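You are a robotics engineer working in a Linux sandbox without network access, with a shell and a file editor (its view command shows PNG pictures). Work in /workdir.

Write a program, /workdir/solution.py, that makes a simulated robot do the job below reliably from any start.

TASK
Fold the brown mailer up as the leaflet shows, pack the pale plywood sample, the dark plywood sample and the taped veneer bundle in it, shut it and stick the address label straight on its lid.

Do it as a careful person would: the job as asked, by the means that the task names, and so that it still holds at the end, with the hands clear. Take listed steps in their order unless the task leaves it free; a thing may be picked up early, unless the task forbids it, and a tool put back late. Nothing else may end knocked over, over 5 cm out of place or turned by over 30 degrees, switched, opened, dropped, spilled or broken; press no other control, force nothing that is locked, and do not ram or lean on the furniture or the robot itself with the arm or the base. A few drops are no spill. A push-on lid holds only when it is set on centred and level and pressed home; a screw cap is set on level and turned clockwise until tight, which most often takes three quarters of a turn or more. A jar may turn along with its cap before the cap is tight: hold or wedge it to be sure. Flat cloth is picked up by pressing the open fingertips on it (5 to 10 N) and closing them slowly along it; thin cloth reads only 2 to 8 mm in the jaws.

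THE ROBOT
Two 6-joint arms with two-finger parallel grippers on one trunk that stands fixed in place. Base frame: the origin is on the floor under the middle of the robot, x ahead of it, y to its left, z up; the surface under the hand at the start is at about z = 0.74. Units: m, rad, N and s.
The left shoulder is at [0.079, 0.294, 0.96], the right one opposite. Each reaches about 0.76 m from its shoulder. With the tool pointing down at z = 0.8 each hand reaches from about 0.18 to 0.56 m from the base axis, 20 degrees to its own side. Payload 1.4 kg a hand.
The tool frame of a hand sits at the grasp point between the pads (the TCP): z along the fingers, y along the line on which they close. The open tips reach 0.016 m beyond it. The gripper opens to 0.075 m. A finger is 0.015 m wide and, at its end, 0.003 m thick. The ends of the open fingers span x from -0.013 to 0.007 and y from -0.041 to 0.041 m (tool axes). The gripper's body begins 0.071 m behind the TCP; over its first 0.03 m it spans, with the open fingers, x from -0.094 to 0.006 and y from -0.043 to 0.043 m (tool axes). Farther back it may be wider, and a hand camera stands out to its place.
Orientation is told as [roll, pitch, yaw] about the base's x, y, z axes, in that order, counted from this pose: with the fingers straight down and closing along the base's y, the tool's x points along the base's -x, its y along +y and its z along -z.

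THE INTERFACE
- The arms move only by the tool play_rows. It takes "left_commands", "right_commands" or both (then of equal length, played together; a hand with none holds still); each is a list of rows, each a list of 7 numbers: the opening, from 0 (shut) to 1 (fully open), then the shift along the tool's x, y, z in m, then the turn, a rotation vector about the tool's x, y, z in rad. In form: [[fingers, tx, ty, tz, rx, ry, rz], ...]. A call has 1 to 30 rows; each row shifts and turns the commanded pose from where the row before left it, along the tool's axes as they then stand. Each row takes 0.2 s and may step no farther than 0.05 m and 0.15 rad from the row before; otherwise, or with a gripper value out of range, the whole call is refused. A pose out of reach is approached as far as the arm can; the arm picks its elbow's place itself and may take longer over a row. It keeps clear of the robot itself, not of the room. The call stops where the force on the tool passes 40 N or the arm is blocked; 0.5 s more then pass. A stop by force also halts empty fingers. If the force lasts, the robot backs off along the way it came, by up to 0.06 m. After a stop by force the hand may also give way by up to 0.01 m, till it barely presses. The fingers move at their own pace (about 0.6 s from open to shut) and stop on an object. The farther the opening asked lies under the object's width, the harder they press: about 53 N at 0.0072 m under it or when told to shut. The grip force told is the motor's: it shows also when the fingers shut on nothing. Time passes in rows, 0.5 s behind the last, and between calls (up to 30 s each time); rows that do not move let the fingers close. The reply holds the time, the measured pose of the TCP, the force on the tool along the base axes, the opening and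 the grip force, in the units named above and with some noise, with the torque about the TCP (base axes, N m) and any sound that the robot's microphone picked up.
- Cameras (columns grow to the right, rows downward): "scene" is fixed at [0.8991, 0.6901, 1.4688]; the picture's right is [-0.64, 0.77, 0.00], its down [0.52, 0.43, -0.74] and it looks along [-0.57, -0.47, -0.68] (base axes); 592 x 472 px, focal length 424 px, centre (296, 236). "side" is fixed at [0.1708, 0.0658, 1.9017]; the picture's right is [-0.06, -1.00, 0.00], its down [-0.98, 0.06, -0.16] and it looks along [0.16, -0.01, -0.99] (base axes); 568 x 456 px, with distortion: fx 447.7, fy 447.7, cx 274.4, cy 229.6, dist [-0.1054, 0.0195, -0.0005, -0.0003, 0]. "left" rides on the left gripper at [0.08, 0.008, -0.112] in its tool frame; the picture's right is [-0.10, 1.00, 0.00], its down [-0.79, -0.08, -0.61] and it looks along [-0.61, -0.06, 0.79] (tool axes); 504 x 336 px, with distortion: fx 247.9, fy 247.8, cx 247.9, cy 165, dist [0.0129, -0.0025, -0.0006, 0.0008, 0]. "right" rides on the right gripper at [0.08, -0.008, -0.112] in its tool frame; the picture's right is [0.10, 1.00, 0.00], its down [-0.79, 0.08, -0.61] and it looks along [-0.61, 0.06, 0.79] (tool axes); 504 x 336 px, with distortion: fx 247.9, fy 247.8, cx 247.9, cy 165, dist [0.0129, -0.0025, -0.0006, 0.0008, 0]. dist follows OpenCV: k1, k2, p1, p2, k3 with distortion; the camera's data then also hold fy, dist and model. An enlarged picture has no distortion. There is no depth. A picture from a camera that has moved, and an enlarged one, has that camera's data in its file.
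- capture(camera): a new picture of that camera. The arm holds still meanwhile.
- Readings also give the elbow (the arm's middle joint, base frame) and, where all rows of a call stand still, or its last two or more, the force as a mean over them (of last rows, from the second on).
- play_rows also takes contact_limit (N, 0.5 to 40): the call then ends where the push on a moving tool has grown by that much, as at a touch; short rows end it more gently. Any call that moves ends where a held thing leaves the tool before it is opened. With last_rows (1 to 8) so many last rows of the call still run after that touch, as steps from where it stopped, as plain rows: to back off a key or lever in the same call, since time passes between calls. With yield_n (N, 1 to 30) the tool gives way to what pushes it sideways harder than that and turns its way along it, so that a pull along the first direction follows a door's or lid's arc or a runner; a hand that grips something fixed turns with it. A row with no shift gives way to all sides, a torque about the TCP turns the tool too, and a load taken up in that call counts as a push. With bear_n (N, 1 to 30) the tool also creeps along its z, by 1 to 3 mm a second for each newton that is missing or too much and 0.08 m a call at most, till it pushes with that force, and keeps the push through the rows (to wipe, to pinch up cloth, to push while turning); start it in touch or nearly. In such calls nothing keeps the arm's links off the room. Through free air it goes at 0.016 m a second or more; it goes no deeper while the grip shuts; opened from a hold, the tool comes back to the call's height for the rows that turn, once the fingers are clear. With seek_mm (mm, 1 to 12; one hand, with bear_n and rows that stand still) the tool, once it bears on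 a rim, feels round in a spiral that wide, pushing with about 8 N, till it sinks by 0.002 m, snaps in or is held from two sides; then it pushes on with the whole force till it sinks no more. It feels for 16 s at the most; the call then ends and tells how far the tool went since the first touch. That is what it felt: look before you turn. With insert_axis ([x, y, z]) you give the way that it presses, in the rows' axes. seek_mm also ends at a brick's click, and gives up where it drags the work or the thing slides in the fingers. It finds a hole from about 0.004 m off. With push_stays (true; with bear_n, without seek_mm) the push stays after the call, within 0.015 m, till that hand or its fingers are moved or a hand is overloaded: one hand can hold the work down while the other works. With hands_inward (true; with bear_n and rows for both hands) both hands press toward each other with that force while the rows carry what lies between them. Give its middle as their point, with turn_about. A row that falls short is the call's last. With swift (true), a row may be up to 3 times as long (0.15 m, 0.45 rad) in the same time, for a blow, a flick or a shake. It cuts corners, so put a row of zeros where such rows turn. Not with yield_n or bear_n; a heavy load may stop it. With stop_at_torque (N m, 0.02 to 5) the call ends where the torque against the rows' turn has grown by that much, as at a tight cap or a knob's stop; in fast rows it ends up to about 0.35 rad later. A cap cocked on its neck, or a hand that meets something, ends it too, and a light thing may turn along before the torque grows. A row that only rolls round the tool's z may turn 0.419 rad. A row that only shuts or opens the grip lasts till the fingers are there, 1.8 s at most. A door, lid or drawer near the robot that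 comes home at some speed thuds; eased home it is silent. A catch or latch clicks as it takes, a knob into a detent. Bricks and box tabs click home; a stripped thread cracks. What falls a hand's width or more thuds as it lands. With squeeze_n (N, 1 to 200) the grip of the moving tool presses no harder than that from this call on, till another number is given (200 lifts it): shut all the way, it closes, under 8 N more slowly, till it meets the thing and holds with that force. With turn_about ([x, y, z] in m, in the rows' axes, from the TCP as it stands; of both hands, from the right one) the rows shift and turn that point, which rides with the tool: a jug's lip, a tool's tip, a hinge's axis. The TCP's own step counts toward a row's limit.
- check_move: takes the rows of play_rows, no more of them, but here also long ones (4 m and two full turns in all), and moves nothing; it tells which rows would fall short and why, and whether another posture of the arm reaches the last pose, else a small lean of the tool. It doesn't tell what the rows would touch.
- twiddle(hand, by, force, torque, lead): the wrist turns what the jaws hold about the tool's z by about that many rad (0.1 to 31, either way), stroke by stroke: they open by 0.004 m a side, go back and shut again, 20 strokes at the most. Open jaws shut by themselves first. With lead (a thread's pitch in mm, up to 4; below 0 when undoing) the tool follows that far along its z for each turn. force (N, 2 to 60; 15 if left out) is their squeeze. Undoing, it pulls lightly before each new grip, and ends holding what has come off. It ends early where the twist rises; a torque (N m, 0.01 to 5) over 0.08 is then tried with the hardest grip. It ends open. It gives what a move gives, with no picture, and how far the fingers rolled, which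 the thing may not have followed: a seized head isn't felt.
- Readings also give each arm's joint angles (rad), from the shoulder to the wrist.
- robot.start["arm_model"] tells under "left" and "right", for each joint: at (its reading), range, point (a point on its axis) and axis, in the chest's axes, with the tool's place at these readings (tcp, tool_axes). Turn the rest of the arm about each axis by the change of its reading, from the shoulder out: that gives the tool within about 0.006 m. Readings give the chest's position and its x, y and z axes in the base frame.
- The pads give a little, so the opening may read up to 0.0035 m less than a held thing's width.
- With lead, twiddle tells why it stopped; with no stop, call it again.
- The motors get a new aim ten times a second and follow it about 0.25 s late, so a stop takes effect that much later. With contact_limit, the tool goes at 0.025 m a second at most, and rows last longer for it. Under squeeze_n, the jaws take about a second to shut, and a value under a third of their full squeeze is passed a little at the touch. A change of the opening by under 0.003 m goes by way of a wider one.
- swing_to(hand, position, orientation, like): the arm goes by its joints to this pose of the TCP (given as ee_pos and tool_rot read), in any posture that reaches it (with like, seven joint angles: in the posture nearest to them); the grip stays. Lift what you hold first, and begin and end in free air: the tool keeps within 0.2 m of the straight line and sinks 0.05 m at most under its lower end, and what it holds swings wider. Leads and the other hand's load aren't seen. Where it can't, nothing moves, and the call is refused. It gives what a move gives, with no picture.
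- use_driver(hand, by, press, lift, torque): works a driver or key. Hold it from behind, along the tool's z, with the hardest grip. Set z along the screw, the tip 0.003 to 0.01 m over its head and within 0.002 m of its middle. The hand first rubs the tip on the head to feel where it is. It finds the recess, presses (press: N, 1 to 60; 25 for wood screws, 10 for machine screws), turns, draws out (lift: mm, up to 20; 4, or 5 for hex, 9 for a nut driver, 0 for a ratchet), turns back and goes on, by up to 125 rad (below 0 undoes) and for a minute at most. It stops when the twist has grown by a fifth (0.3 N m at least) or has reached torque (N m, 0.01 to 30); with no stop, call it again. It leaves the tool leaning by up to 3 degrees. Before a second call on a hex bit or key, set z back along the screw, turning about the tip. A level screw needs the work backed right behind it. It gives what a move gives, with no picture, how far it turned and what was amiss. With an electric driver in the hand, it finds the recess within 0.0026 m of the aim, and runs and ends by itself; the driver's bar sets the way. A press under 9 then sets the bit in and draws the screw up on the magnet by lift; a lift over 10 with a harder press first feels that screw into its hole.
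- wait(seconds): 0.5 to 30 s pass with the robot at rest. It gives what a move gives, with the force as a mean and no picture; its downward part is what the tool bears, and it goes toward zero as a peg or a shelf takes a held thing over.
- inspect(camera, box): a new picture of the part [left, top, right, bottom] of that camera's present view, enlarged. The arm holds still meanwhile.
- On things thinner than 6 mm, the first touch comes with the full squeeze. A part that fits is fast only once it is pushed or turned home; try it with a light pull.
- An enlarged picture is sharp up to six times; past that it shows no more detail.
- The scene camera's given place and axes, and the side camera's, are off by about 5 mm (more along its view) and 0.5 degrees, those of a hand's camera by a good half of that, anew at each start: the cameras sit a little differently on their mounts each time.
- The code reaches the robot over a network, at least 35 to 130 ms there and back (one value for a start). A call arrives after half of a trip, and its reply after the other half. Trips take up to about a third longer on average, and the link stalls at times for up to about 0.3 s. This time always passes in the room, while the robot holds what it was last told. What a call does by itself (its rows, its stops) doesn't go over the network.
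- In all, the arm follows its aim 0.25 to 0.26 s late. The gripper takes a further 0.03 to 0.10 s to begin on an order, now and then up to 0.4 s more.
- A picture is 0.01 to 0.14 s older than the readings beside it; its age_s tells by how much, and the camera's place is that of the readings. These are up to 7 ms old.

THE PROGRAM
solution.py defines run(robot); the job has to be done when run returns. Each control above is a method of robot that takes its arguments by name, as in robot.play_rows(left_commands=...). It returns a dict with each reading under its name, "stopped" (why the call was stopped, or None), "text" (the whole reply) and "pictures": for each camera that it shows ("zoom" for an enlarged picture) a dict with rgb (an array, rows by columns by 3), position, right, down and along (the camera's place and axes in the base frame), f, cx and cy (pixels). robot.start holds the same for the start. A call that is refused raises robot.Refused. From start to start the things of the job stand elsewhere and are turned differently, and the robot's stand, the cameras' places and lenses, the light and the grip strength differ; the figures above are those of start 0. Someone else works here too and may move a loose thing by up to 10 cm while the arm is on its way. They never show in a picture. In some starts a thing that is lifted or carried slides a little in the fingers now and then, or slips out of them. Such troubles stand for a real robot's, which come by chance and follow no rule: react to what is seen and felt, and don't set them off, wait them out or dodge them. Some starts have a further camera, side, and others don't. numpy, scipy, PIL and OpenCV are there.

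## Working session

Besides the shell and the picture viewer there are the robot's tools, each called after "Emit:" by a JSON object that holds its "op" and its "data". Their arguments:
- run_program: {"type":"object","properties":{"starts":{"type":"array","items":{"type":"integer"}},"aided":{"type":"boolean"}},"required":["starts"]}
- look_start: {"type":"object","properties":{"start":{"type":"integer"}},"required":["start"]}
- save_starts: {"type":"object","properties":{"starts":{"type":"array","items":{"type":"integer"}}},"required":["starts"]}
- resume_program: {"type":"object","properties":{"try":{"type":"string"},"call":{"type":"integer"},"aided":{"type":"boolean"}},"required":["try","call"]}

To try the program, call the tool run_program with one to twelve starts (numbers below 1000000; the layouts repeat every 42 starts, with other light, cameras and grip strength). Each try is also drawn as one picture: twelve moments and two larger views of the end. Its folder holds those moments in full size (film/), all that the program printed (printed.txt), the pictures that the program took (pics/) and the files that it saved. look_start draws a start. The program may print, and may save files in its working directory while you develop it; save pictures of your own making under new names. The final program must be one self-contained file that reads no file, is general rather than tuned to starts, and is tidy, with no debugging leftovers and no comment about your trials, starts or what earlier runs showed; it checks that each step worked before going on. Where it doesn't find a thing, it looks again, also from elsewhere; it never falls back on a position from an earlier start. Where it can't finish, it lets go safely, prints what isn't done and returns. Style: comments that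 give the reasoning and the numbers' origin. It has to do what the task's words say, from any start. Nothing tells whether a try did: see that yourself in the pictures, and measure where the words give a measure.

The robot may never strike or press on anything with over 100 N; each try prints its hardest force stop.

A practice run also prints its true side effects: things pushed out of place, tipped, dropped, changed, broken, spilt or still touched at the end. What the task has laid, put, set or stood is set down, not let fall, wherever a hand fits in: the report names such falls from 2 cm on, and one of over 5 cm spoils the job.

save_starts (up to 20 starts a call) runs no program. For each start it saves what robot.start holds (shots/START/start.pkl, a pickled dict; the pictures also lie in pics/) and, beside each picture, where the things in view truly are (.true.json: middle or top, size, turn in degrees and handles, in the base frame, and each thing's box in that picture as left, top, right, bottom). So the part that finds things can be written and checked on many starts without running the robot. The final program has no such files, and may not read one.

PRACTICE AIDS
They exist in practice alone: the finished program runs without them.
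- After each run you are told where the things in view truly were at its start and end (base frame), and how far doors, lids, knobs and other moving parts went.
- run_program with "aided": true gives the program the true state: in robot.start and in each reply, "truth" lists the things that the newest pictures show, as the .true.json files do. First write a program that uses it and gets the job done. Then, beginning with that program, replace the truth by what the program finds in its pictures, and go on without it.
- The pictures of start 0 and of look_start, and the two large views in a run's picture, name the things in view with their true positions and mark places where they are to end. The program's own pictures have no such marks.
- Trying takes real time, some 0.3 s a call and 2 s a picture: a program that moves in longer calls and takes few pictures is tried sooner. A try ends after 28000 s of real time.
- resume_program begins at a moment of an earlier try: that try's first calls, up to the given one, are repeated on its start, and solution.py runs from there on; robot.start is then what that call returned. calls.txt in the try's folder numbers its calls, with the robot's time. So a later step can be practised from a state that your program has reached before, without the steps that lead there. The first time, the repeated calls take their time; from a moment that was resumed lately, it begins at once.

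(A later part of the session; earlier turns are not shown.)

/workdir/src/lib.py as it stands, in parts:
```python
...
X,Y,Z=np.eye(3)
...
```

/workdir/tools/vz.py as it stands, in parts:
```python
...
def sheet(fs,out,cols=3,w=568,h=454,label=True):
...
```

Emit:
{"op": "run_program", "data": {"starts": [33,75,117,37,41], "aided": true}}

```text
start 33: the program ran to its end; ended at 592 s after 326 calls; force stops 0; side effects: sample pale on the floor; picture: runs/047_start33/film.png
truly, at the start (base frame, m): brown mailer middle [0.448, -0.004, 0.741], turned -111.0 degrees; pale plywood sample middle [0.435, 0.232, 0.749], turned 64.0 degrees; brown mailer inside top [0.452, -0.005, 0.743], turned -111.0 degrees; dark plywood sample middle [0.637, 0.325, 0.749], turned -10.0 degrees; taped veneer bundle middle [0.499, -0.497, 0.749], turned 51.0 degrees; address label middle [0.698, -0.405, 0.815], turned -107.0 degrees; brown mailer front wall middle [0.361, 0.029, 0.741], turned to 0.0 degrees (shut 90.0, open 0.0); brown mailer left front ear middle [0.407, 0.148, 0.741], turned to -0.0 degrees (shut 90.0, open 0.0); brown mailer left outer wall middle [0.495, 0.123, 0.741], turned to 0.0 degrees (shut 90.0, open 0.0); brown mailer right front ear middle [0.317, -0.09, 0.741], turned to -0.0 degrees (shut 90.0, open 0.0); brown mailer left wall top middle [0.508, 0.155, 0.741], turned to 0.0 degrees (shut 90.0, open 0.0); brown mailer left inner wall middle [0.52, 0.188, 0.741], turned to 0.0 degrees (shut 90.0, open 0.0); brown mailer right outer wall middle [0.4, -0.13, 0.741], turned to 0.0 degrees (shut 90.0, open 0.0); brown mailer back wall middle [0.535, -0.036, 0.741], turned to -0.0 degrees (shut 90.0, open 0.0); brown mailer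 left back ear middle [0.578, 0.083, 0.741], turned to 0.0 degrees (shut 90.0, open 0.0); brown mailer right wall top middle [0.388, -0.163, 0.741], turned to 0.0 degrees (shut 90.0, open 0.0)
truly, at the end (base frame, m): brown mailer middle [0.429, -0.044, 0.741], turned -89.0 degrees; pale plywood sample middle [-0.156, 0.282, 0.009], turned 64.0 degrees; brown mailer inside top [0.433, -0.044, 0.743], turned -89.0 degrees; dark plywood sample middle [0.414, 0.557, 0.749], turned 31.0 degrees; taped veneer bundle middle [0.499, -0.497, 0.749], turned 51.0 degrees; address label middle [0.698, -0.405, 0.815], turned -107.0 degrees; brown mailer right inner wall middle [0.43, -0.171, 0.832], turned to 41.1 degrees (shut 90.0, open 0.0); brown mailer right wall top middle [0.43, -0.18, 0.8], turned to 6.8 degrees (shut 90.0, open 0.0); brown mailer right front ear middle [0.378, -0.146, 0.781], turned to 88.9 degrees (shut 90.0, open 0.0); brown mailer right lid wing middle [0.556, -0.158, 0.847], turned to -1.1 degrees (shut 90.0, open 0.0); brown mailer right outer wall middle [0.43, -0.163, 0.769], turned to 60.5 degrees (shut 90.0, open 0.0); brown mailer left inner wall middle [0.427, 0.087, 0.831], turned to 45.5 degrees (shut 90.0, open 0.0); brown mailer right back ear middle [0.482, -0.145, 0.781], turned to 86.6 degrees (shut 90.0, open 0.0); brown mailer left wall top middle [0.427, 0.094, 0.798], turned to 1.5 degrees (shut 90.0, open 0.0); brown mailer left lid wing middle [0.552, 0.073, 0.848], turned to 0.0 degrees (shut 90.0, open 0.0); brown mailer left outer wall middle [0.427, 0.075, 0.769], turned to 58.6 degrees (shut 90.0, open 0.0)
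truly, parts that move: brown mailer front wall turns from 90 (shut) to 0 (open) degrees: 0 at the start, 0 to 139.8 on the way, 61.1 at the end; brown mailer left front ear turns from 90 (shut) to 0 (open) degrees: -0 at the start, -9.6 to 172 on the way, 90 at the end; brown mailer left outer wall turns from 90 (shut) to 0 (open) degrees: 0 at the start, -0.2 to 102.9 on the way, 58.6 at the end; brown mailer right front ear turns from 90 (shut) to 0 (open) degrees: -0 at the start, -9.6 to 172 on the way, 88.9 at the end; brown mailer left wall top turns from 90 (shut) to 0 (open) degrees: 0 at the start, -1.9 to 14 on the way, 1.5 at the end; brown mailer left inner wall turns from 90 (shut) to 0 (open) degrees: 0 at the start, -0.2 to 79.9 on the way, 45.5 at the end; brown mailer right outer wall turns from 90 (shut) to 0 (open) degrees: 0 at the start, -0.2 to 111.9 on the way, 60.5 at the end; brown mailer back wall turns from 90 (shut) to 0 (open) degrees: -0 at the start, -0 to 136.7 on the way, 61.1 at the end

start 75: the program ran to its end; ended at 78 s after 70 calls; force stops 1, the hardest at 40 N; side effects: sample pale on the floor; sample label is still touched; picture: runs/047_start75/film.png
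truly, at the start (base frame, m): brown mailer middle [0.448, -0.004, 0.741], turned -111.0 degrees; pale plywood sample middle [0.435, 0.232, 0.749], turned 64.0 degrees; brown mailer inside top [0.452, -0.005, 0.743], turned -111.0 degrees; dark plywood sample middle [0.637, 0.325, 0.749], turned -10.0 degrees; taped veneer bundle middle [0.499, -0.497, 0.749], turned 51.0 degrees; address label middle [0.698, -0.405, 0.815], turned -107.0 degrees; brown mailer left front ear middle [0.407, 0.148, 0.741], turned to -0.0 degrees (shut 90.0, open 0.0); brown mailer front wall middle [0.361, 0.029, 0.741], turned to 0.0 degrees (shut 90.0, open 0.0); brown mailer left outer wall middle [0.495, 0.123, 0.741], turned to 0.0 degrees (shut 90.0, open 0.0); brown mailer left wall top middle [0.508, 0.155, 0.741], turned to 0.0 degrees (shut 90.0, open 0.0); brown mailer left inner wall middle [0.52, 0.188, 0.741], turned to 0.0 degrees (shut 90.0, open 0.0); brown mailer right front ear middle [0.317, -0.09, 0.741], turned to -0.0 degrees (shut 90.0, open 0.0); brown mailer left back ear middle [0.578, 0.083, 0.741], turned to 0.0 degrees (shut 90.0, open 0.0); brown mailer right outer wall middle [0.4, -0.13, 0.741], turned to 0.0 degrees (shut 90.0, open 0.0); brown mailer back wall middle [0.535, -0.036, 0.741], turned to -0.0 degrees (shut 90.0, open 0.0); brown mailer right wall top middle [0.388, -0.163, 0.741], turned to 0.0 degrees (shut 90.0, open 0.0)
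truly, at the end (base frame, m): brown mailer middle [0.374, -0.245, 0.741], turned -74.0 degrees; pale plywood sample middle [0.269, 0.432, 0.009], turned -150.0 degrees; brown mailer inside top [0.377, -0.244, 0.743], turned -74.0 degrees; dark plywood sample middle [0.415, 0.557, 0.749], turned 31.0 degrees; taped veneer bundle middle [0.5, -0.497, 0.749], turned 51.0 degrees; address label middle [0.383, -0.245, 0.746], turned -73.0 degrees; brown mailer back wall middle [0.463, -0.219, 0.742], turned to 0.0 degrees (shut 90.0, open 0.0); brown mailer front wall middle [0.284, -0.271, 0.742], turned to 0.3 degrees (shut 90.0, open 0.0); brown mailer right outer wall middle [0.411, -0.374, 0.744], turned to 3.8 degrees (shut 90.0, open 0.0); brown mailer right back ear middle [0.497, -0.341, 0.745], turned to 7.0 degrees (shut 90.0, open 0.0); brown mailer left outer wall middle [0.336, -0.115, 0.742], turned to 0.3 degrees (shut 90.0, open 0.0); brown mailer right front ear middle [0.321, -0.393, 0.742], turned to 0.3 degrees (shut 90.0, open 0.0); brown mailer right wall top middle [0.421, -0.408, 0.746], turned to 0.8 degrees (shut 90.0, open 0.0); brown mailer left back ear middle [0.426, -0.097, 0.742], turned to 0.5 degrees (shut 90.0, open 0.0); brown mailer lid middle [0.551, -0.193, 0.742], turned to -0.0 degrees (shut 90.0, open 0.0); brown mailer left front ear middle [0.25, -0.148, 0.742], turned to -0.2 degrees (shut 90.0, open 0.0)
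truly, parts that move: brown mailer left front ear turns from 90 (shut) to 0 (open) degrees: -0 at the start, -0.2 to -0 on the way, -0.2 at the end; brown mailer front wall turns from 90 (shut) to 0 (open) degrees: 0 at the start, 0 to 0.3 on the way, 0.3 at the end; brown mailer left outer wall turns from 90 (shut) to 0 (open) degrees: 0 at the start, 0 to 2.2 on the way, 0.3 at the end; brown mailer left wall top turns from 90 (shut) to 0 (open) degrees: 0 at the start, 0 to 0 on the way, -0 at the end; brown mailer left inner wall turns from 90 (shut) to 0 (open) degrees: 0 at the start, 0 to 0 on the way, 0 at the end; brown mailer right front ear turns from 90 (shut) to 0 (open) degrees: -0 at the start, -0 to 0.3 on the way, 0.3 at the end; brown mailer left back ear turns from 90 (shut) to 0 (open) degrees: 0 at the start, 0 to 0.5 on the way, 0.5 at the end; brown mailer right outer wall turns from 90 (shut) to 0 (open) degrees: 0 at the start, 0 to 17.7 on the way, 3.8 at the end

start 117: the program ran to its end; ended at 202 s after 110 calls; force stops 1, the hardest at 40 N; side effects: sample pale on the floor; picture: runs/047_start117/film.png
truly, at the start (base frame, m): brown mailer middle [0.448, -0.004, 0.741], turned -111.0 degrees; pale plywood sample middle [0.435, 0.232, 0.749], turned 64.0 degrees; brown mailer inside top [0.452, -0.005, 0.743], turned -111.0 degrees; dark plywood sample middle [0.637, 0.325, 0.749], turned -10.0 degrees; taped veneer bundle middle [0.499, -0.497, 0.749], turned 51.0 degrees; address label middle [0.698, -0.405, 0.815], turned -107.0 degrees; brown mailer right inner wall middle [0.376, -0.195, 0.741], turned to 0.0 degrees (shut 90.0, open 0.0); brown mailer front wall middle [0.361, 0.029, 0.741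], turned to 0.0 degrees (shut 90.0, open 0.0); brown mailer right wall top middle [0.388, -0.163, 0.741], turned to 0.0 degrees (shut 90.0, open 0.0); brown mailer left front ear middle [0.407, 0.148, 0.741], turned to -0.0 degrees (shut 90.0, open 0.0); brown mailer right outer wall middle [0.4, -0.13, 0.741], turned to 0.0 degrees (shut 90.0, open 0.0); brown mailer right front ear middle [0.317, -0.09, 0.741], turned to -0.0 degrees (shut 90.0, open 0.0); brown mailer left outer wall middle [0.495, 0.123, 0.741], turned to 0.0 degrees (shut 90.0, open 0.0); brown mailer right back ear middle [0.489, -0.155, 0.741], turned to 0.0 degrees (shut 90.0, open 0.0); brown mailer left wall top middle [0.508, 0.155, 0.741], turned to 0.0 degrees (shut 90.0, open 0.0); brown mailer left inner wall middle [0.52, 0.188, 0.741], turned to 0.0 degrees (shut 90.0, open 0.0)
truly, at the end (base frame, m): brown mailer middle [0.406, 0.03, 0.741], turned -113.0 degrees; pale plywood sample middle [0.0, 0.492, 0.009], turned 13.0 degrees; brown mailer inside top [0.409, 0.029, 0.743], turned -113.0 degrees; dark plywood sample middle [0.414, 0.554, 0.749], turned 31.0 degrees; taped veneer bundle middle [0.499, -0.497, 0.749], turned 51.0 degrees; address label middle [0.698, -0.405, 0.815], turned -107.0 degrees; brown mailer back wall middle [0.474, 0.001, 0.77], turned to 65.9 degrees (shut 90.0, open 0.0); brown mailer front wall middle [0.321, 0.066, 0.75], turned to 16.0 degrees (shut 90.0, open 0.0); brown mailer right back ear middle [0.424, -0.116, 0.769], turned to -1.0 degrees (shut 90.0, open 0.0); brown mailer left front ear middle [0.373, 0.183, 0.75], turned to 0.0 degrees (shut 90.0, open 0.0); brown mailer right outer wall middle [0.352, -0.094, 0.742], turned to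 0.1 degrees (shut 90.0, open 0.0); brown mailer lid middle [0.513, -0.016, 0.851], turned to -6.1 degrees (shut 90.0, open 0.0); brown mailer right wall top middle [0.339, -0.126, 0.742], turned to 0.7 degrees (shut 90.0, open 0.0); brown mailer right lid wing middle [0.468, -0.122, 0.852], turned to 0.6 degrees (shut 90.0, open 0.0); brown mailer right front ear middle [0.272, -0.051, 0.75], turned to 0.3 degrees (shut 90.0, open 0.0); brown mailer right inner wall middle [0.325, -0.157, 0.742], turned to 0.0 degrees (shut 90.0, open 0.0)
truly, parts that move: brown mailer right inner wall turns from 90 (shut) to 0 (open) degrees: 0 at the start, 0 to 0 on the way, 0 at the end; brown mailer front wall turns from 90 (shut) to 0 (open) degrees: 0 at the start, 0 to 50 on the way, 16 at the end; brown mailer right wall top turns from 90 (shut) to 0 (open) degrees: 0 at the start, 0 to 0.8 on the way, 0.7 at the end; brown mailer left front ear turns from 90 (shut) to 0 (open) degrees: -0 at the start, -0 to -0 on the way, 0 at the end; brown mailer right outer wall turns from 90 (shut) to 0 (open) degrees: 0 at the start, 0 to 0.7 on the way, 0.1 at the end; brown mailer right front ear turns from 90 (shut) to 0 (open) degrees: -0 at the start, -0 to 0.4 on the way, 0.3 at the end; brown mailer left outer wall turns from 90 (shut) to 0 (open) degrees: 0 at the start, 0 to 0 on the way, 0 at the end; brown mailer right back ear turns from 90 (shut) to 0 (open) degrees: 0 at the start, -7.9 to 15.3 on the way, -1 at the end

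start 37: the program ran to its end; ended at 216 s after 146 calls; force stops 0; side effects: none; picture: runs/047_start37/film.png
truly, at the start (base frame, m): brown mailer middle [0.433, 0.022, 0.741], turned -87.0 degrees; pale plywood sample middle [0.467, 0.347, 0.749], turned -161.0 degrees; brown mailer inside top [0.437, 0.022, 0.743], turned -87.0 degrees; dark plywood sample middle [0.479, 0.536, 0.749], turned 110.0 degrees; taped veneer bundle middle [0.36, -0.363, 0.749], turned -102.0 degrees; address label middle [0.64, -0.236, 0.815], turned -53.0 degrees; brown mailer right inner wall middle [0.444, -0.182, 0.741], turned to 0.0 degrees (shut 90.0, open 0.0); brown mailer right wall top middle [0.442, -0.148, 0.741], turned to 0.0 degrees (shut 90.0, open 0.0); brown mailer left inner wall middle [0.422, 0.226, 0.741], turned to 0.0 degrees (shut 90.0, open 0.0); brown mailer right front ear middle [0.348, -0.11, 0.741], turned to -0.0 degrees (shut 90.0, open 0.0); brown mailer right outer wall middle [0.44, -0.113, 0.741], turned to 0.0 degrees (shut 90.0, open 0.0); brown mailer left wall top middle [0.424, 0.192, 0.741], turned to 0.0 degrees (shut 90.0, open 0.0)
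truly, at the end (base frame, m): brown mailer middle [0.418, 0.028, 0.742], turned -86.0 degrees; pale plywood sample middle [0.299, 0.515, 0.749], turned -180.0 degrees; brown mailer inside top [0.422, 0.029, 0.743], turned -86.0 degrees; dark plywood sample middle [0.479, 0.536, 0.749], turned 110.0 degrees; taped veneer bundle middle [0.276, -0.535, 0.749], turned 180.0 degrees; address label middle [0.64, -0.236, 0.815], turned -53.0 degrees; brown mailer left inner wall middle [0.402, 0.232, 0.742], turned to -0.0 degrees (shut 90.0, open 0.0); brown mailer right inner wall middle [0.433, -0.175, 0.742], turned to -0.0 degrees (shut 90.0, open 0.0); brown mailer left wall top middle [0.405, 0.198, 0.742], turned to -0.0 degrees (shut 90.0, open 0.0); brown mailer right wall top middle [0.43, -0.141, 0.742], turned to 0.5 degrees (shut 90.0, open 0.0); brown mailer left outer wall middle [0.408, 0.163, 0.742], turned to 0.1 degrees (shut 90.0, open 0.0); brown mailer left front ear middle [0.317, 0.149, 0.742], turned to 0.0 degrees (shut 90.0, open 0.0); brown mailer right outer wall middle [0.427, -0.106, 0.742], turned to 0.0 degrees (shut 90.0, open 0.0); brown mailer right front ear middle [0.335, -0.106, 0.743], turned to 0.3 degrees (shut 90.0, open 0.0); brown mailer left back ear middle [0.5, 0.162, 0.742], turned to 0.4 degrees (shut 90.0, open 0.0); label feeder middle [0.67, -0.213, 0.777], turned -53.0 degrees
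truly, parts that move: brown mailer right inner wall turns from 90 (shut) to 0 (open) degrees: 0 at the start, 0 to 0 on the way, -0 at the end; brown mailer right wall top turns from 90 (shut) to 0 (open) degrees: 0 at the start, 0 to 0.5 on the way, 0.5 at the end; brown mailer left inner wall turns from 90 (shut) to 0 (open) degrees: 0 at the start, 0 to 0 on the way, -0 at the end; brown mailer right front ear turns from 90 (shut) to 0 (open) degrees: -0 at the start, -0 to 0.3 on the way, 0.3 at the end; brown mailer right outer wall turns from 90 (shut) to 0 (open) degrees: 0 at the start, 0 to 0.2 on the way, 0 at the end; brown mailer left wall top turns from 90 (shut) to 0 (open) degrees: 0 at the start, 0 to 0 on the way, -0 at the end; brown mailer left outer wall turns from 90 (shut) to 0 (open) degrees: 0 at the start, 0 to 0.1 on the way, 0.1 at the end; brown mailer left front ear turns from 90 (shut) to 0 (open) degrees: -0 at the start, -0 to -0 on the way, 0 at the end

start 41: the program ran to its end; ended at 230 s after 154 calls; force stops 0; side effects: none; picture: runs/047_start41/film.png
truly, at the start (base frame, m): brown mailer middle [0.462, -0.021, 0.741], turned -88.0 degrees; pale plywood sample middle [0.571, 0.234, 0.749], turned 124.0 degrees; brown mailer inside top [0.466, -0.02, 0.743], turned -88.0 degrees; dark plywood sample middle [0.401, 0.331, 0.749], turned 1.0 degrees; taped veneer bundle middle [0.371, -0.337, 0.749], turned 48.0 degrees; address label middle [0.66, -0.33, 0.815], turned -74.0 degrees; brown mailer left front ear middle [0.367, 0.104, 0.741], turned to -0.0 degrees (shut 90.0, open 0.0); brown mailer front wall middle [0.369, -0.023, 0.741], turned to 0.0 degrees (shut 90.0, open 0.0); brown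 mailer left outer wall middle [0.458, 0.114, 0.741], turned to 0.0 degrees (shut 90.0, open 0.0); brown mailer left wall top middle [0.457, 0.149, 0.741], turned to 0.0 degrees (shut 90.0, open 0.0); brown mailer left inner wall middle [0.456, 0.184, 0.741], turned to 0.0 degrees (shut 90.0, open 0.0); brown mailer right front ear middle [0.374, -0.15, 0.741], turned to -0.0 degrees (shut 90.0, open 0.0); brown mailer left back ear middle [0.55, 0.109, 0.741], turned to 0.0 degrees (shut 90.0, open 0.0); brown mailer right outer wall middle [0.466, -0.155, 0.741], turned to 0.0 degrees (shut 90.0, open 0.0); brown mailer right wall top middle [0.467, -0.19, 0.741], turned to 0.0 degrees (shut 90.0, open 0.0); brown mailer right inner wall middle [0.468, -0.225, 0.741], turned to 0.0 degrees (shut 90.0, open 0.0)
truly, at the end (base frame, m): brown mailer middle [0.399, 0.025, 0.742], turned -92.0 degrees; pale plywood sample middle [0.297, 0.514, 0.749], turned 180.0 degrees; brown mailer inside top [0.403, 0.025, 0.743], turned -92.0 degrees; dark plywood sample middle [0.423, 0.558, 0.749], turned 30.0 degrees; taped veneer bundle middle [0.274, -0.532, 0.749], turned -1.0 degrees; address label middle [0.66, -0.33, 0.815], turned -74.0 degrees; brown mailer left inner wall middle [0.405, 0.229, 0.742], turned to -0.0 degrees (shut 90.0, open 0.0); brown mailer left wall top middle [0.404, 0.195, 0.742], turned to -0.0 degrees (shut 90.0, open 0.0); brown mailer right inner wall middle [0.392, -0.179, 0.742], turned to 0.0 degrees (shut 90.0, open 0.0); brown mailer left outer wall middle [0.403, 0.16, 0.742], turned to 0.0 degrees (shut 90.0, open 0.0); brown mailer right wall top middle [0.393, -0.144, 0.742], turned to 0.4 degrees (shut 90.0, open 0.0); brown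 mailer left front ear middle [0.311, 0.156, 0.743], turned to 0.0 degrees (shut 90.0, open 0.0); brown mailer right outer wall middle [0.394, -0.11, 0.742], turned to 0.0 degrees (shut 90.0, open 0.0); brown mailer left back ear middle [0.495, 0.15, 0.743], turned to 0.0 degrees (shut 90.0, open 0.0); brown mailer right front ear middle [0.303, -0.099, 0.743], turned to 0.6 degrees (shut 90.0, open 0.0); brown mailer right back ear middle [0.486, -0.105, 0.743], turned to -0.0 degrees (shut 90.0, open 0.0)
truly, parts that move: brown mailer left front ear turns from 90 (shut) to 0 (open) degrees: -0 at the start, -0 to -0 on the way, 0 at the end; brown mailer front wall turns from 90 (shut) to 0 (open) degrees: 0 at the start, 0 to 0.2 on the way, 0.2 at the end; brown mailer left outer wall turns from 90 (shut) to 0 (open) degrees: 0 at the start, 0 to 0.1 on the way, 0 at the end; brown mailer left wall top turns from 90 (shut) to 0 (open) degrees: 0 at the start, 0 to 0 on the way, -0 at the end; brown mailer left inner wall turns from 90 (shut) to 0 (open) degrees: 0 at the start, 0 to 0 on the way, -0 at the end; brown mailer right front ear turns from 90 (shut) to 0 (open) degrees: -0 at the start, -0 to 0.6 on the way, 0.6 at the end; brown mailer left back ear turns from 90 (shut) to 0 (open) degrees: 0 at the start, 0 to 0 on the way, 0 at the end; brown mailer right outer wall turns from 90 (shut) to 0 (open) degrees: 0 at the start, 0 to 0.1 on the way, 0 at the end
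```

```bash
cd /workdir; grep -nE "^(transfer|at |held|down|FAIL|retry|ANG|plan roll|under|roll|shut|up |done|carry|pinch|   !!)" runs/047_start33/log.txt | grep -v ":shut.*o6" | cut -d: -f2- | cut -c1-190 | tail -75; echo; cat runs/047_start75/log.txt | cut -c1-170 | head -40
```

```text
transfer pale 0.0 left [-215.7  -96.7    4. ] [ 0.  0. -1.] [-436.2 -326.     4. ]
at 8.1 L[-214 -99 3] d[2 -2 -1] F[0 0 1] o72 box[0 0 1]0/0 
held 10.5 L[-214 -98 2] d[2 -2 -2] F[0 -2 0] o48 R[367 40 302] d[-3 -1 3] F[1 0 -1] o75 
down 19.7 L[-431 -330 3] d[5 -4 -1] F[1 -1 4] o48 
   !! heard: thud
up 22.7 L[-435 -328 97] d[1 -2 -1] F[0 0 -1] o59 
transfer dark 0.8 left [-374.9   58.5    6.3] [-0.1  0.4 -0.9] [-516.5 -228.3    6.3]
at 28.9 L[-373 58 7] d[2 -1 0] F[0 0 2] o73 
held 31.3 L[-373 57 5] d[2 -1 -2] F[0 -1 1] o47 R[367 40 303] d[-3 -1 4] F[0 0 0] o75 
down 38.1 L[-514 -234 6] d[3 -5 0] F[3 -1 6] o47 
up 40.9 L[-518 -230 102] d[-2 -1 1] F[1 0 -1] o58 
pinch bw 0.0 right top 60 beta 26 [116.   57.    4.9] [ 0.9  0.  -0.4]
pinch bw 0.0 right top 60 beta 26 [120.9  57.    4.9] [ 0.9  0.  -0.4]
done 148.5 L[22 -68 42] d[2 2 2] F[0 2 -1] R[190 102 58] d[0 -1 -1] F[0 0 0] box[-2 1 1]1/0 
pinch fw 3.2 right top 48 beta 26 [-50.  -57.    4.9] [ 0.9  0.  -0.4]
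pinch fw 2.6 right top 48 beta 26 [ 50.  -57.    4.9] [ 0.9  0.  -0.4]
done 238.1 L[-43 -105 101] d[1 0 2] F[0 1 0] R[37 43 44] d[-2 0 -1] F[-2 0 -1] 
ANG {'fw': 72, 'bw': 64, 'l': -4}
carry 0.0 -1 [ 30.  -74.   41.1] [ 0.   0.3 -1. ]
held 257.2 L[31 -75 42] d[0 0 1] F[-1 0 2] o3 R[372 116 300] d[0 1 1] F[0 1 1] 
carry 260.0 L[67 -20 44] d[-1 0 4] F[-1 -3 1] o3 box[8 35 3]24/1 
up 262.4 L[72 -34 90] d[0 -1 2] F[-1 0 -1] o25 
ANG {'fw': 71, 'bw': 65, 'l': -4}
pinch riw 0.1 right top 48 beta 26 [168.6   0.    4.9] [ 0.  -0.9 -0.4]
pinch liw 0.1 left top 48 beta 26 [-168.6    0.     4.9] [ 0.  -0.9 -0.4]
done 346.4 L[-84 16 46] d[1 1 3] F[1 2 0] o56 R[132 20 100] d[-1 -1 -3] F[0 0 -1] 
done 382.9 L[-38 -19 46] d[3 -1 2] F[0 0 -1] o56 R[133 -15 97] d[-1 1 -1] F[0 1 0] 
done 417.4 L[-134 28 107] d[-1 1 1] F[-1 0 0] R[58 17 45] d[0 0 -2] F[0 -1 -1] o56 
done 455.8 L[-133 -32 110] d[0 -1 2] F[1 0 -1] R[66 -25 48] d[0 -2 -1] F[2 -1 -1] o56 
ANG {'fw': 56, 'lfe': 90, 'rfe': 89, 'liw': 16, 'bw': 56, 'lbe': 84, 'riw': 17, 'rbe': 87, 'l': -4}
carry 0.0 -1 [ 30.  -84.5  36. ] [ 0.   0.6 -0.8]
held 470.1 L[35 -84 39] d[4 2 3] F[-1 0 1] o3 R[368 -84 301] d[4 -1 2] F[0 1 1] o56 
carry 471.7 L[-17 -89 39] d[2 0 3] F[3 1 0] o3 box[-51 -4 1]-1/0 bw=59
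up 474.0 L[-22 -116 79] d[-2 0 1] F[3 1 -1] o26 
ANG {'fw': 56, 'lfe': 90, 'rfe': 89, 'liw': 16, 'bw': 59, 'lbe': 84, 'riw': 17, 'rbe': 87, 'l': -4}
plan roll r 9.9 right [ 88. -12.  85.] [ 0.   0.3 -0.9] [ 0.  -0.9 -0.3] hold [-44.    0.    4.5] [ 0.5  0.  -0.9] 56
under 494.4 R[224 -14 6] d[-1 -2 -1] F[0 0 1] 
roll0 496.0 R[211 -14 46] d[-4 -2 3] F[1 2 -2] riw=29 row=8 rwt=4
roll1 497.8 R[185 -14 84] d[-4 -2 3] F[1 3 -2] riw=38 row=24 rwt=8
roll2 500.0 R[131 -13 110] d[-5 -1 2] F[1 1 0] riw=42 row=52
roll3 501.8 R[83 -10 114] d[-6 2 5] F[2 -3 1] row=76
roll4 503.3 R[58 -11 98] d[-6 1 1] F[1 0 2] lbe=84 rbe=91 rfe=91 riw=49 row=90 rwt=11
roll5 504.7 R[53 -13 94] d[-7 0 0] F[-1 2 2] o63 rbe=98 rfe=96 row=93
roll6 506.5 R[44 -13 80] d[-11 -2 8] F[2 -2 4] o61 rbe=107 rfe=101 riw=66 row=96
roll7 507.8 R[42 -13 73] d[-14 -1 24] F[6 -5 11] o52 fw=58 rbe=111 rfe=103 riw=72
roll8 509.1 R[52 -11 71] d[-18 1 38] F[5 -6 17] o38 bw=68 rbe=113 riw=76 row=98 rwt=9
roll9 510.2 R[67 -10 70] d[-23 3 47] F[3 -6 20] o25 rfe=106
shut 513.4 L[-41 0 7] d[3 0 3] F[0 1 20] o56 R[61 -2 69] d[-29 11 45] F[0 -3 16] 
up 516.7 R[87 -9 88] d[-1 3 4] F[1 0 0] o24 bw=57 rbe=87 rfe=89 riw=49 row=85 rwt=9
done 518.5 L[-65 -3 44] d[-1 -2 0] F[0 1 -1] o56 R[87 -10 88] d[-1 2 4] F[1 0 0] o24 
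ANG {'fw': 57, 'lfe': 90, 'rfe': 89, 'liw': 16, 'row': 85, 'bw': 57, 'lbe': 84, 'rwt': 7, 'riw': 41, 'rbe': 87, 'l': -4}
carry 0.0 -1 [ 30.  -84.   36.3] [ 0.   0.5 -0.8]
held 534.5 L[31 -84 38] d[0 1 1] F[0 -1 1] o3 R[428 -56 299] d[2 -1 0] F[0 -1 -2] o24 
carry 537.4 L[142 -86 38] d[-2 0 2] F[-4 -1 -1] o3 box[102 -3 2]5/0 bw=60
up 539.8 L[145 -113 78] d[-2 1 1] F[5 2 0] o26 
ANG {'fw': 57, 'lfe': 90, 'rfe': 89, 'liw': 16, 'row': 61, 'bw': 60, 'lbe': 84, 'rwt': 7, 'riw': 41, 'rbe': 87, 'l': -4}
plan roll l 12.2 left [-88. -12.  85.] [ 0.   0.3 -0.9] [ 0.  -0.9 -0.3] hold [44.   0.   4.5] [ 0.   0.4 -0.9] 0
under 559.0 L[-224 -13 8] d[1 -1 2] F[-1 1 1] liw=20 lwt=1
roll0 560.6 L[-210 -14 46] d[5 -2 4] F[-1 1 -2] liw=29 low=11 lwt=5
roll1 562.4 L[-185 -13 86] d[4 -1 6] F[-1 1 -2] liw=35 low=30 lwt=8
roll2 564.6 L[-132 -14 113] d[3 -2 4] F[-2 1 -1] low=60
roll3 566.4 L[-85 -15 114] d[4 -3 5] F[-2 -1 2] low=83
roll4 567.8 L[-58 -15 99] d[5 -3 1] F[-1 0 1] lfe=97 liw=46 low=94 lwt=12
roll5 569.2 L[-56 -16 94] d[4 -3 0] F[1 1 3] o62 lbe=105 lfe=104 low=97
roll6 571.0 L[-45 -16 77] d[10 -6 5] F[-2 -2 2] o61 lbe=114 lfe=110 liw=61 low=101 lwt=14
roll7 572.3 L[-42 -17 71] d[14 -5 21] F[-6 -4 11] o52 lbe=121 lfe=114 liw=65
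roll8 573.7 L[-53 -14 68] d[17 -2 35] F[-6 -6 16] o40 liw=74 low=103 lwt=9
roll9 575.0 L[-68 -13 67] d[22 0 43] F[-4 -8 20] o32 liw=76
shut 581.2 L[-70 -13 66] d[19 0 42] F[-4 -5 20] o27 R[42 2 7] d[-2 2 3] F[1 -1 20] 
up 584.0 L[-87 -12 88] d[1 0 3] F[-1 0 0] o24 lbe=93 lfe=93 liw=53 low=92 lwt=3
done 585.8 L[-87 -12 88] d[1 0 3] F[1 0 0] o24 R[46 -18 45] d[1 0 0] F[-2 3 -2] box[1 0 1]0/0 
ANG {'fw': 61, 'lfe': 90, 'low': 59, 'rfe': 89, 'liw': 46, 'row': 60, 'bw': 61, 'lbe': 84, 'rwt': 7, 'riw': 41, 'rbe': 87, 'l': -4}

label 0.4444444444444444 [-0.1  0.8 -0.6]
at 7.8 R[284 345 76] d[0 0 1] F[1 -1 2] o36 box[0 0 1]0/0 
LAB [ 0.4 32.2 -0.6] -107.0 0 [0.066, 0.09, 0.0]
grip 11.2 R[285 348 83] d[1 3 8] F[0 -3 3] 
held 11.2 L[-312 -216 299] d[-2 -1 1] F[0 -1 0] o75 R[285 348 83] d[1 3 8] F[0 -3 3] 
LAB [-1.3 31.1  1. ] -107.0 0 [0.066, 0.09, 0.0]
peel 12.7 R[288 339 88] d[1 2 -1] F[0 3 -1] 
LAB [-0.8 31.1 -2. ] -106.0 8 [0.066, 0.09, 0.0]
up 14.5 R[292 322 124] d[1 1 -1] F[0 2 0] 
LAB [  0.4  23.9 -20.7] -107.0 40 [0.066, 0.09, 0.0]
LAB [  6.3  22.6 -21.7] -110.0 41 [0.066, 0.09, 0.0]
put 20.1 R[-2 -32 12] d[-2 0 6] F[2 0 2] box[0 2 1]1/0 
LAB [ 5.6 30.7 -0.3] -110.0 0 [0.066, 0.09, 0.0]
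grip 21.9 R[-2 -32 11] d[-3 0 5] F[2 0 2] o12 box[-1 2 1]0/0 
LAB [ 5.8 29.4 -1.7] -110.0 0 [0.066, 0.09, 0.0]
off 24.0 R[1 -61 13] d[1 1 -1] F[1 1 -1] o12 box[7 -25 2]-2/0 
LAB [ 8.1 29.9 -3.7] -113.0 0 [0.066, 0.09, 0.0]
off 25.1 R[1 -71 64] d[1 1 -2] F[1 1 -1] o40 box[8 -70 2]-12/0 
LAB [ 13.3  12.3 -32.8] -122.0 63 [0.066, 0.09, 0.0]
ANG {}
transfer pale 0.0 left [-537.1  266.8    4. ] [ 0.  0. -1.] [-840.9  242.2    4. ]
at 33.0 L[-537 267 3] d[0 0 -1] F[0 0 1] o72 box[0 0 256]-1/57 
grip 35.6 L[-537 266 2] d[0 -1 -2] F[-2 0 1] o47 
held 35.6 L[-537 266 2] d[0 -1 -2] F[-2 0 1] o47 R[8 -10 298] d[1 -1 -1] F[0 0 -1] o40 
down 43.6 L[-841 240 2] d[-1 -3 -2] F[0 -1 4] o47 box[-1 1 256]-2/57 
   !! heard: thud
grip 45.2 L[-841 240 3] d[0 -3 -1] F[0 0 0] o58 box[-1 1 257]-2/57 
up 46.6 L[-841 241 98] d[0 -1 -1] F[-1 0 -1] o58 
transfer dark 0.8 left [-558.6  471.7    6.3] [ 0.2  0.4 -0.9] [-849.1  337.9    6.3]
at 52.6 L[-558 471 6] d[1 -1 0] F[-1 -1 0] o73 box[0 0 257]0/58 
grip 54.9 L[-558 470 5] d[1 -2 -1] F[0 -2 2] o47 
held 54.9 L[-558 470 5] d[1 -2 -1] F[0 -2 2] o47 R[9 -10 300] d[1 0 1] F[0 0 -1] o40 
down 61.9 L[-849 333 6] d[0 -5 0] F[1 -3 6] o47 
grip 63.5 L[-850 334 7] d[0 -4 1] F[0 1 0] o58 
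up 64.8 L[-851 337 99] d[-2 0 -1] F[0 -1 -2] o58 box[0 0 258]0/58 
drag 2.3276845563995963 1 [40.   0.   4.5] [-0.2  0.4 -0.9]
hold 74.4 R[40 1 8] d[0 1 3] F[0 0 16] o72 box[18 -8 2]6/1 bw=3 rbe=24 row=18
   !! stopped in row 15 (right hand): the force on the tool passed its limit at 40 N (the readings are from after the stop); the commanded pose is now the measured one
drag 77.8 R[-85 60 9] d[0 0 0] F[1 -1 4] o72 box[-98 45 1]-2/0 bw=0 rbe=7 row=4
FAIL stopped
```

View /workdir/runs/047_start33/film.png

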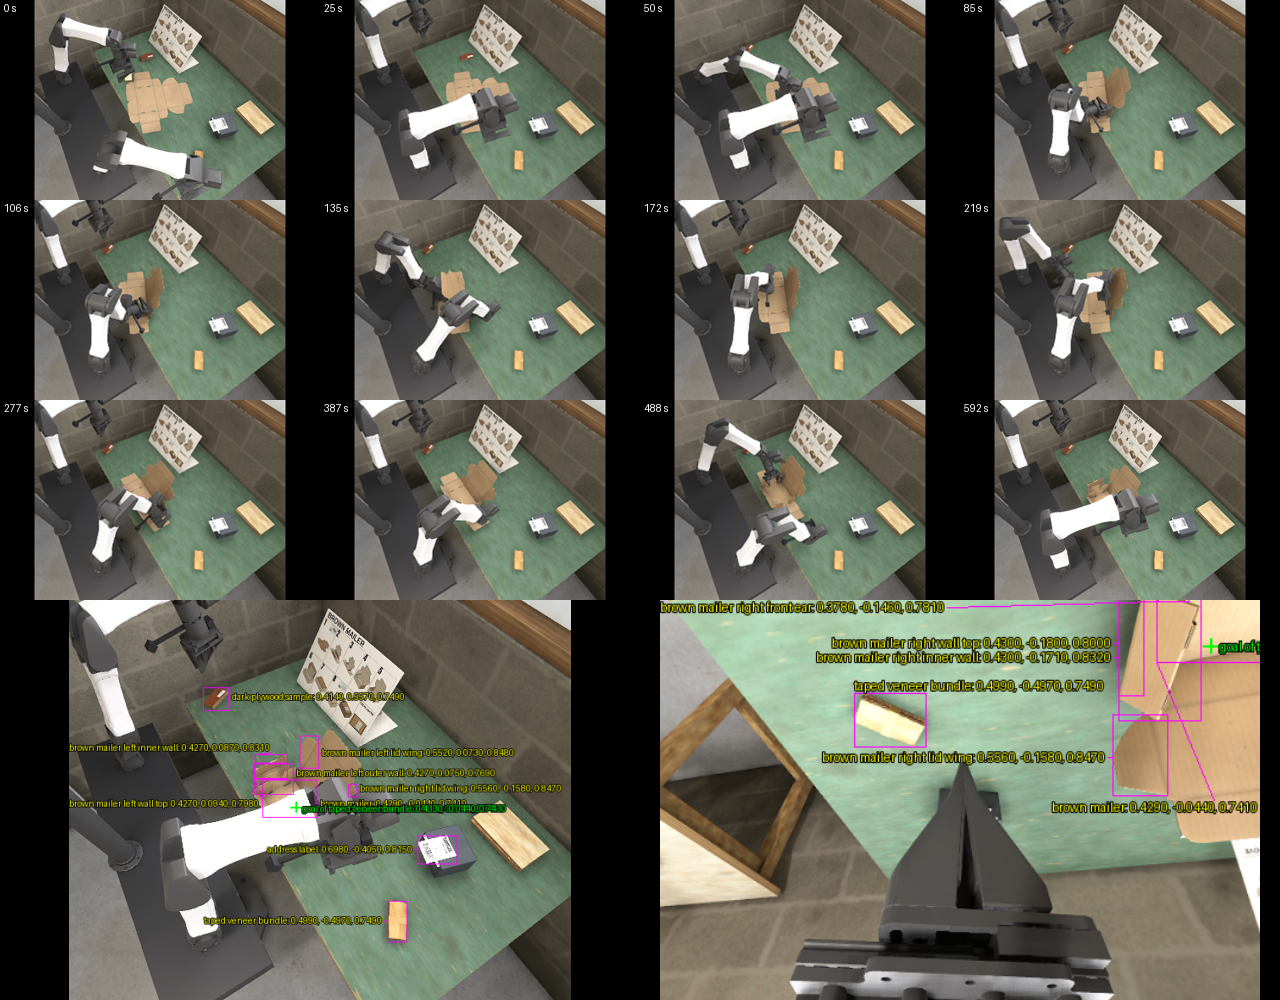

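```bash
cd /workdir; ls runs/047_start33/pics | tr '\n' ' ' | cut -c1-900; echo; python3 - <<'E'
import sys,glob; sys.path.insert(0,'tools'); from vz import *
fs=sorted(glob.glob('runs/047_start33/pics/*.png')); L=[f for f in fs if 'left' in f and '000' not in f]; Z=[f for f in fs if 'zoom' in f]
sheet(L[:4]+Z[-3:-1],'view/s.png',3,560,400)
E
for s in 37 41; do grep -A9 "^pinch" runs/047_start$s/log.txt | cut -c1-110 | head -22; done; grep -B8 -A1 "!!.*stopped" runs/047_start117/log.txt | cut -c1-150
```

```text
000_left.json 000_left.png 000_right.json 000_right.png 000_scene.json 000_scene.png 000_side.json 000_side.png 016_zoom.json 016_zoom.png 030_zoom.json 030_zoom.png 105_zoom.json 105_zoom.png 162_zoom.json 162_zoom.png 168_zoom.json 168_zoom.png 169_zoom.json 169_zoom.png 178_zoom.json 178_zoom.png 179_zoom.json 179_zoom.png 227_zoom.json 227_zoom.png 247_zoom.json 247_zoom.png 267_zoom.json 267_zoom.png 286_zoom.json 286_zoom.png 292_zoom.json 292_zoom.png 293_zoom.json 293_zoom.png 301_zoom.json 301_zoom.png 302_zoom.json 302_zoom.png 317_left.json 317_left.png 319_left.json 319_left.png 321_left.json 321_left.png 325_left.json 325_left.png 332_zoom.json 332_zoom.png 333_zoom.json 333_zoom.png 342_zoom.json 342_zoom.png 343_zoom.json 343_zoom.png 357_right.json 357_right.png 359_right.json 359_right.png 362_right.json 362_right.png 366_right.json 366_right.png 372_zoom.json 372_zoom.p

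pinch bw 0.0 right top 60 beta 26 [116.   57.    4.9] [ 0.9  0.  -0.4]
shut 120.2 R[117 59 7] d[1 2 2] F[-1 3 8] o66 box[0 1 2]1/0 
tilt 124.7 R[117 58 9] d[2 1 4] F[2 4 17] o64 bw=7 rbe=9
tilt 127.4 R[118 52 7] d[2 -5 2] F[1 0 17] o50 bw=0 rbe=0
off 130.7 R[138 60 49] d[0 1 -1] F[0 0 -1] o70 box[1 5 2]2/0 
pinch bw 0.0 right top 60 beta 26 [116.   57.    4.9] [ 0.9  0.  -0.4]
shut 135.7 R[115 63 7] d[-1 6 3] F[1 0 7] o63 box[0 0 2]0/0 
tilt 139.7 R[116 64 8] d[0 7 3] F[1 4 16] o56 box[1 0 2]0/0 bw=8
   !! stopped in row 4 (right hand): the held thing left the tool; the commanded pose is now the measured one
tilt 142.3 R[120 54 6] d[3 -4 1] F[0 3 18] o50 box[1 1 2]0/0 bw=0
off 145.9 R[140 51 39] d[2 -9 -11] F[2 -3 0] o62 box[1 2 2]0/0 
pinch bw 0.0 right top 60 beta 26 [116.   57.    4.9] [ 0.9  0.  -0.4]
shut 151.1 R[119 57 7] d[3 0 2] F[-1 2 10] o64 box[0 0 2]0/0 
tilt 154.6 R[120 55 8] d[4 -2 3] F[0 4 20] o63 bw=7 rbe=8
tilt 156.3 R[120 55 7] d[4 -2 2] F[0 3 19] o61 box[-1 0 2]0/0 bw=14 rbe=17
   !! stopped in row 6 (right hand): the arm was blocked (hand on something outside); the commanded pose is no
tilt 158.6 R[118 88 19] d[0 0 0] F[1 1 0] o51 box[-2 6 1]2/0 bw=2 rbe=5
retry stopped
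pinch bw 0.1 right top 60 beta 26 [116.5  57.    4.9] [ 0.9  0.  -0.4]
shut 166.7 R[119 52 10] d[1 -5 5] F[0 0 10] o65 box[0 0 4]0/2 rbe=-0
tilt 171.7 R[120 56 7] d[4 -1 2] F[1 5 18] o51 box[0 0 2]-1/0 rbe=3
off 174.6 R[139 48 45] d[0 -11 -5] F[1 0 -1] o61 box[0 0 2]-1/1 
pinch bw 0.0 right top 60 beta 26 [116.   57.    4.9] [ 0.9  0.  -0.4]
shut 138.6 R[116 59 6] d[-1 3 2] F[0 4 8] o65 box[1 1 2]0/0 
tilt 142.6 R[116 57 6] d[0 0 1] F[-1 6 16] o64 bw=9 rbe=6
tilt 145.1 R[115 56 6] d[-1 -1 1] F[-2 5 13] o63 bw=18 rbe=13
   !! stopped in row 6 (right hand): the arm was blocked (hand on something outside); the commanded pose is no
tilt 147.9 R[115 85 19] d[0 0 0] F[0 0 1] o52 box[1 1 3]0/1 bw=4 rbe=-0
retry stopped
pinch bw 0.0 right top 60 beta 26 [117.2  57.    4.9] [ 0.9  0.  -0.4]
shut 155.3 R[119 55 10] d[1 -3 5] F[1 0 11] o65 box[0 0 7]0/5 
tilt 159.4 R[120 57 5] d[3 0 0] F[0 5 17] o52 box[0 -1 2]0/0 
off 162.3 R[141 53 44] d[2 -7 -5] F[-2 3 -1] o62 box[0 -1 4]0/2 
pinch bw 0.0 right top 60 beta 26 [117.1  57.    4.9] [ 0.9  0.  -0.4]
shut 167.2 R[119 54 7] d[1 -3 3] F[0 -1 11] o63 box[0 0 7]0/5 
tilt 171.3 R[119 52 5] d[1 -5 0] F[0 5 16] o51 box[0 0 2]0/0 
off 174.1 R[140 50 44] d[1 -8 -6] F[0 0 -1] o62 box[0 0 4]-1/3 
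pinch bw 0.0 right top 60 beta 26 [116.9  57.    4.9] [ 0.9  0.  -0.4]
shut 179.5 R[118 52 9] d[0 -5 5] F[0 1 10] o66 box[0 0 7]0/5 
tilt 183.6 R[119 51 4] d[2 -6 0] F[1 6 16] o51 box[-1 -1 2]0/0 
off 186.5 R[141 49 44] d[2 -9 -5] F[1 1 -2] o65 box[0 -1 3]0/2 
pinch bw 0.0 right top 60 beta 26 [117.   57.    4.9] [ 0.9  0.  -0.4]
shut 191.5 R[118 53 10] d[0 -4 6] F[1 0 11] o63 box[0 0 6]0/4 
tilt 195.1 R[119 54 5] d[2 -3 0] F[0 5 17] o50 box[0 -1 2]0/0 
tilt 170.8 R[51 -55 7] d[1 2 2] F[3 -6 20] o66 fw=22
tilt 173.1 R[51 -58 6] d[1 -1 1] F[3 -5 18] o59 fw=31
tilt 174.9 R[51 -57 5] d[1 0 0] F[3 -4 17] o59 fw=40
tilt 176.7 R[52 -58 5] d[2 -1 0] F[3 -5 19] o59 bw=66 fw=50
off 180.5 R[72 -50 46] d[1 -2 -2] F[-1 0 -1] o71 fw=16
plan fw 14.4 left -45 hold [44.  44.   4.5] [-0.4  0.2 -0.9] 0
hold 198.8 R[42 47 8] d[-2 3 4] F[1 0 18] 
in 200.0 L[-45 -142 6] d[0 -4 -2] F[-1 0 2] 
   !! stopped in row 3 (left hand): the force on the tool passed its limit at 40 N (the readings are from after the stop); the commanded pose is now t
in 201.4 L[-45 -128 4] d[0 0 0] F[0 0 0] box[0 1 1]0/0 
```

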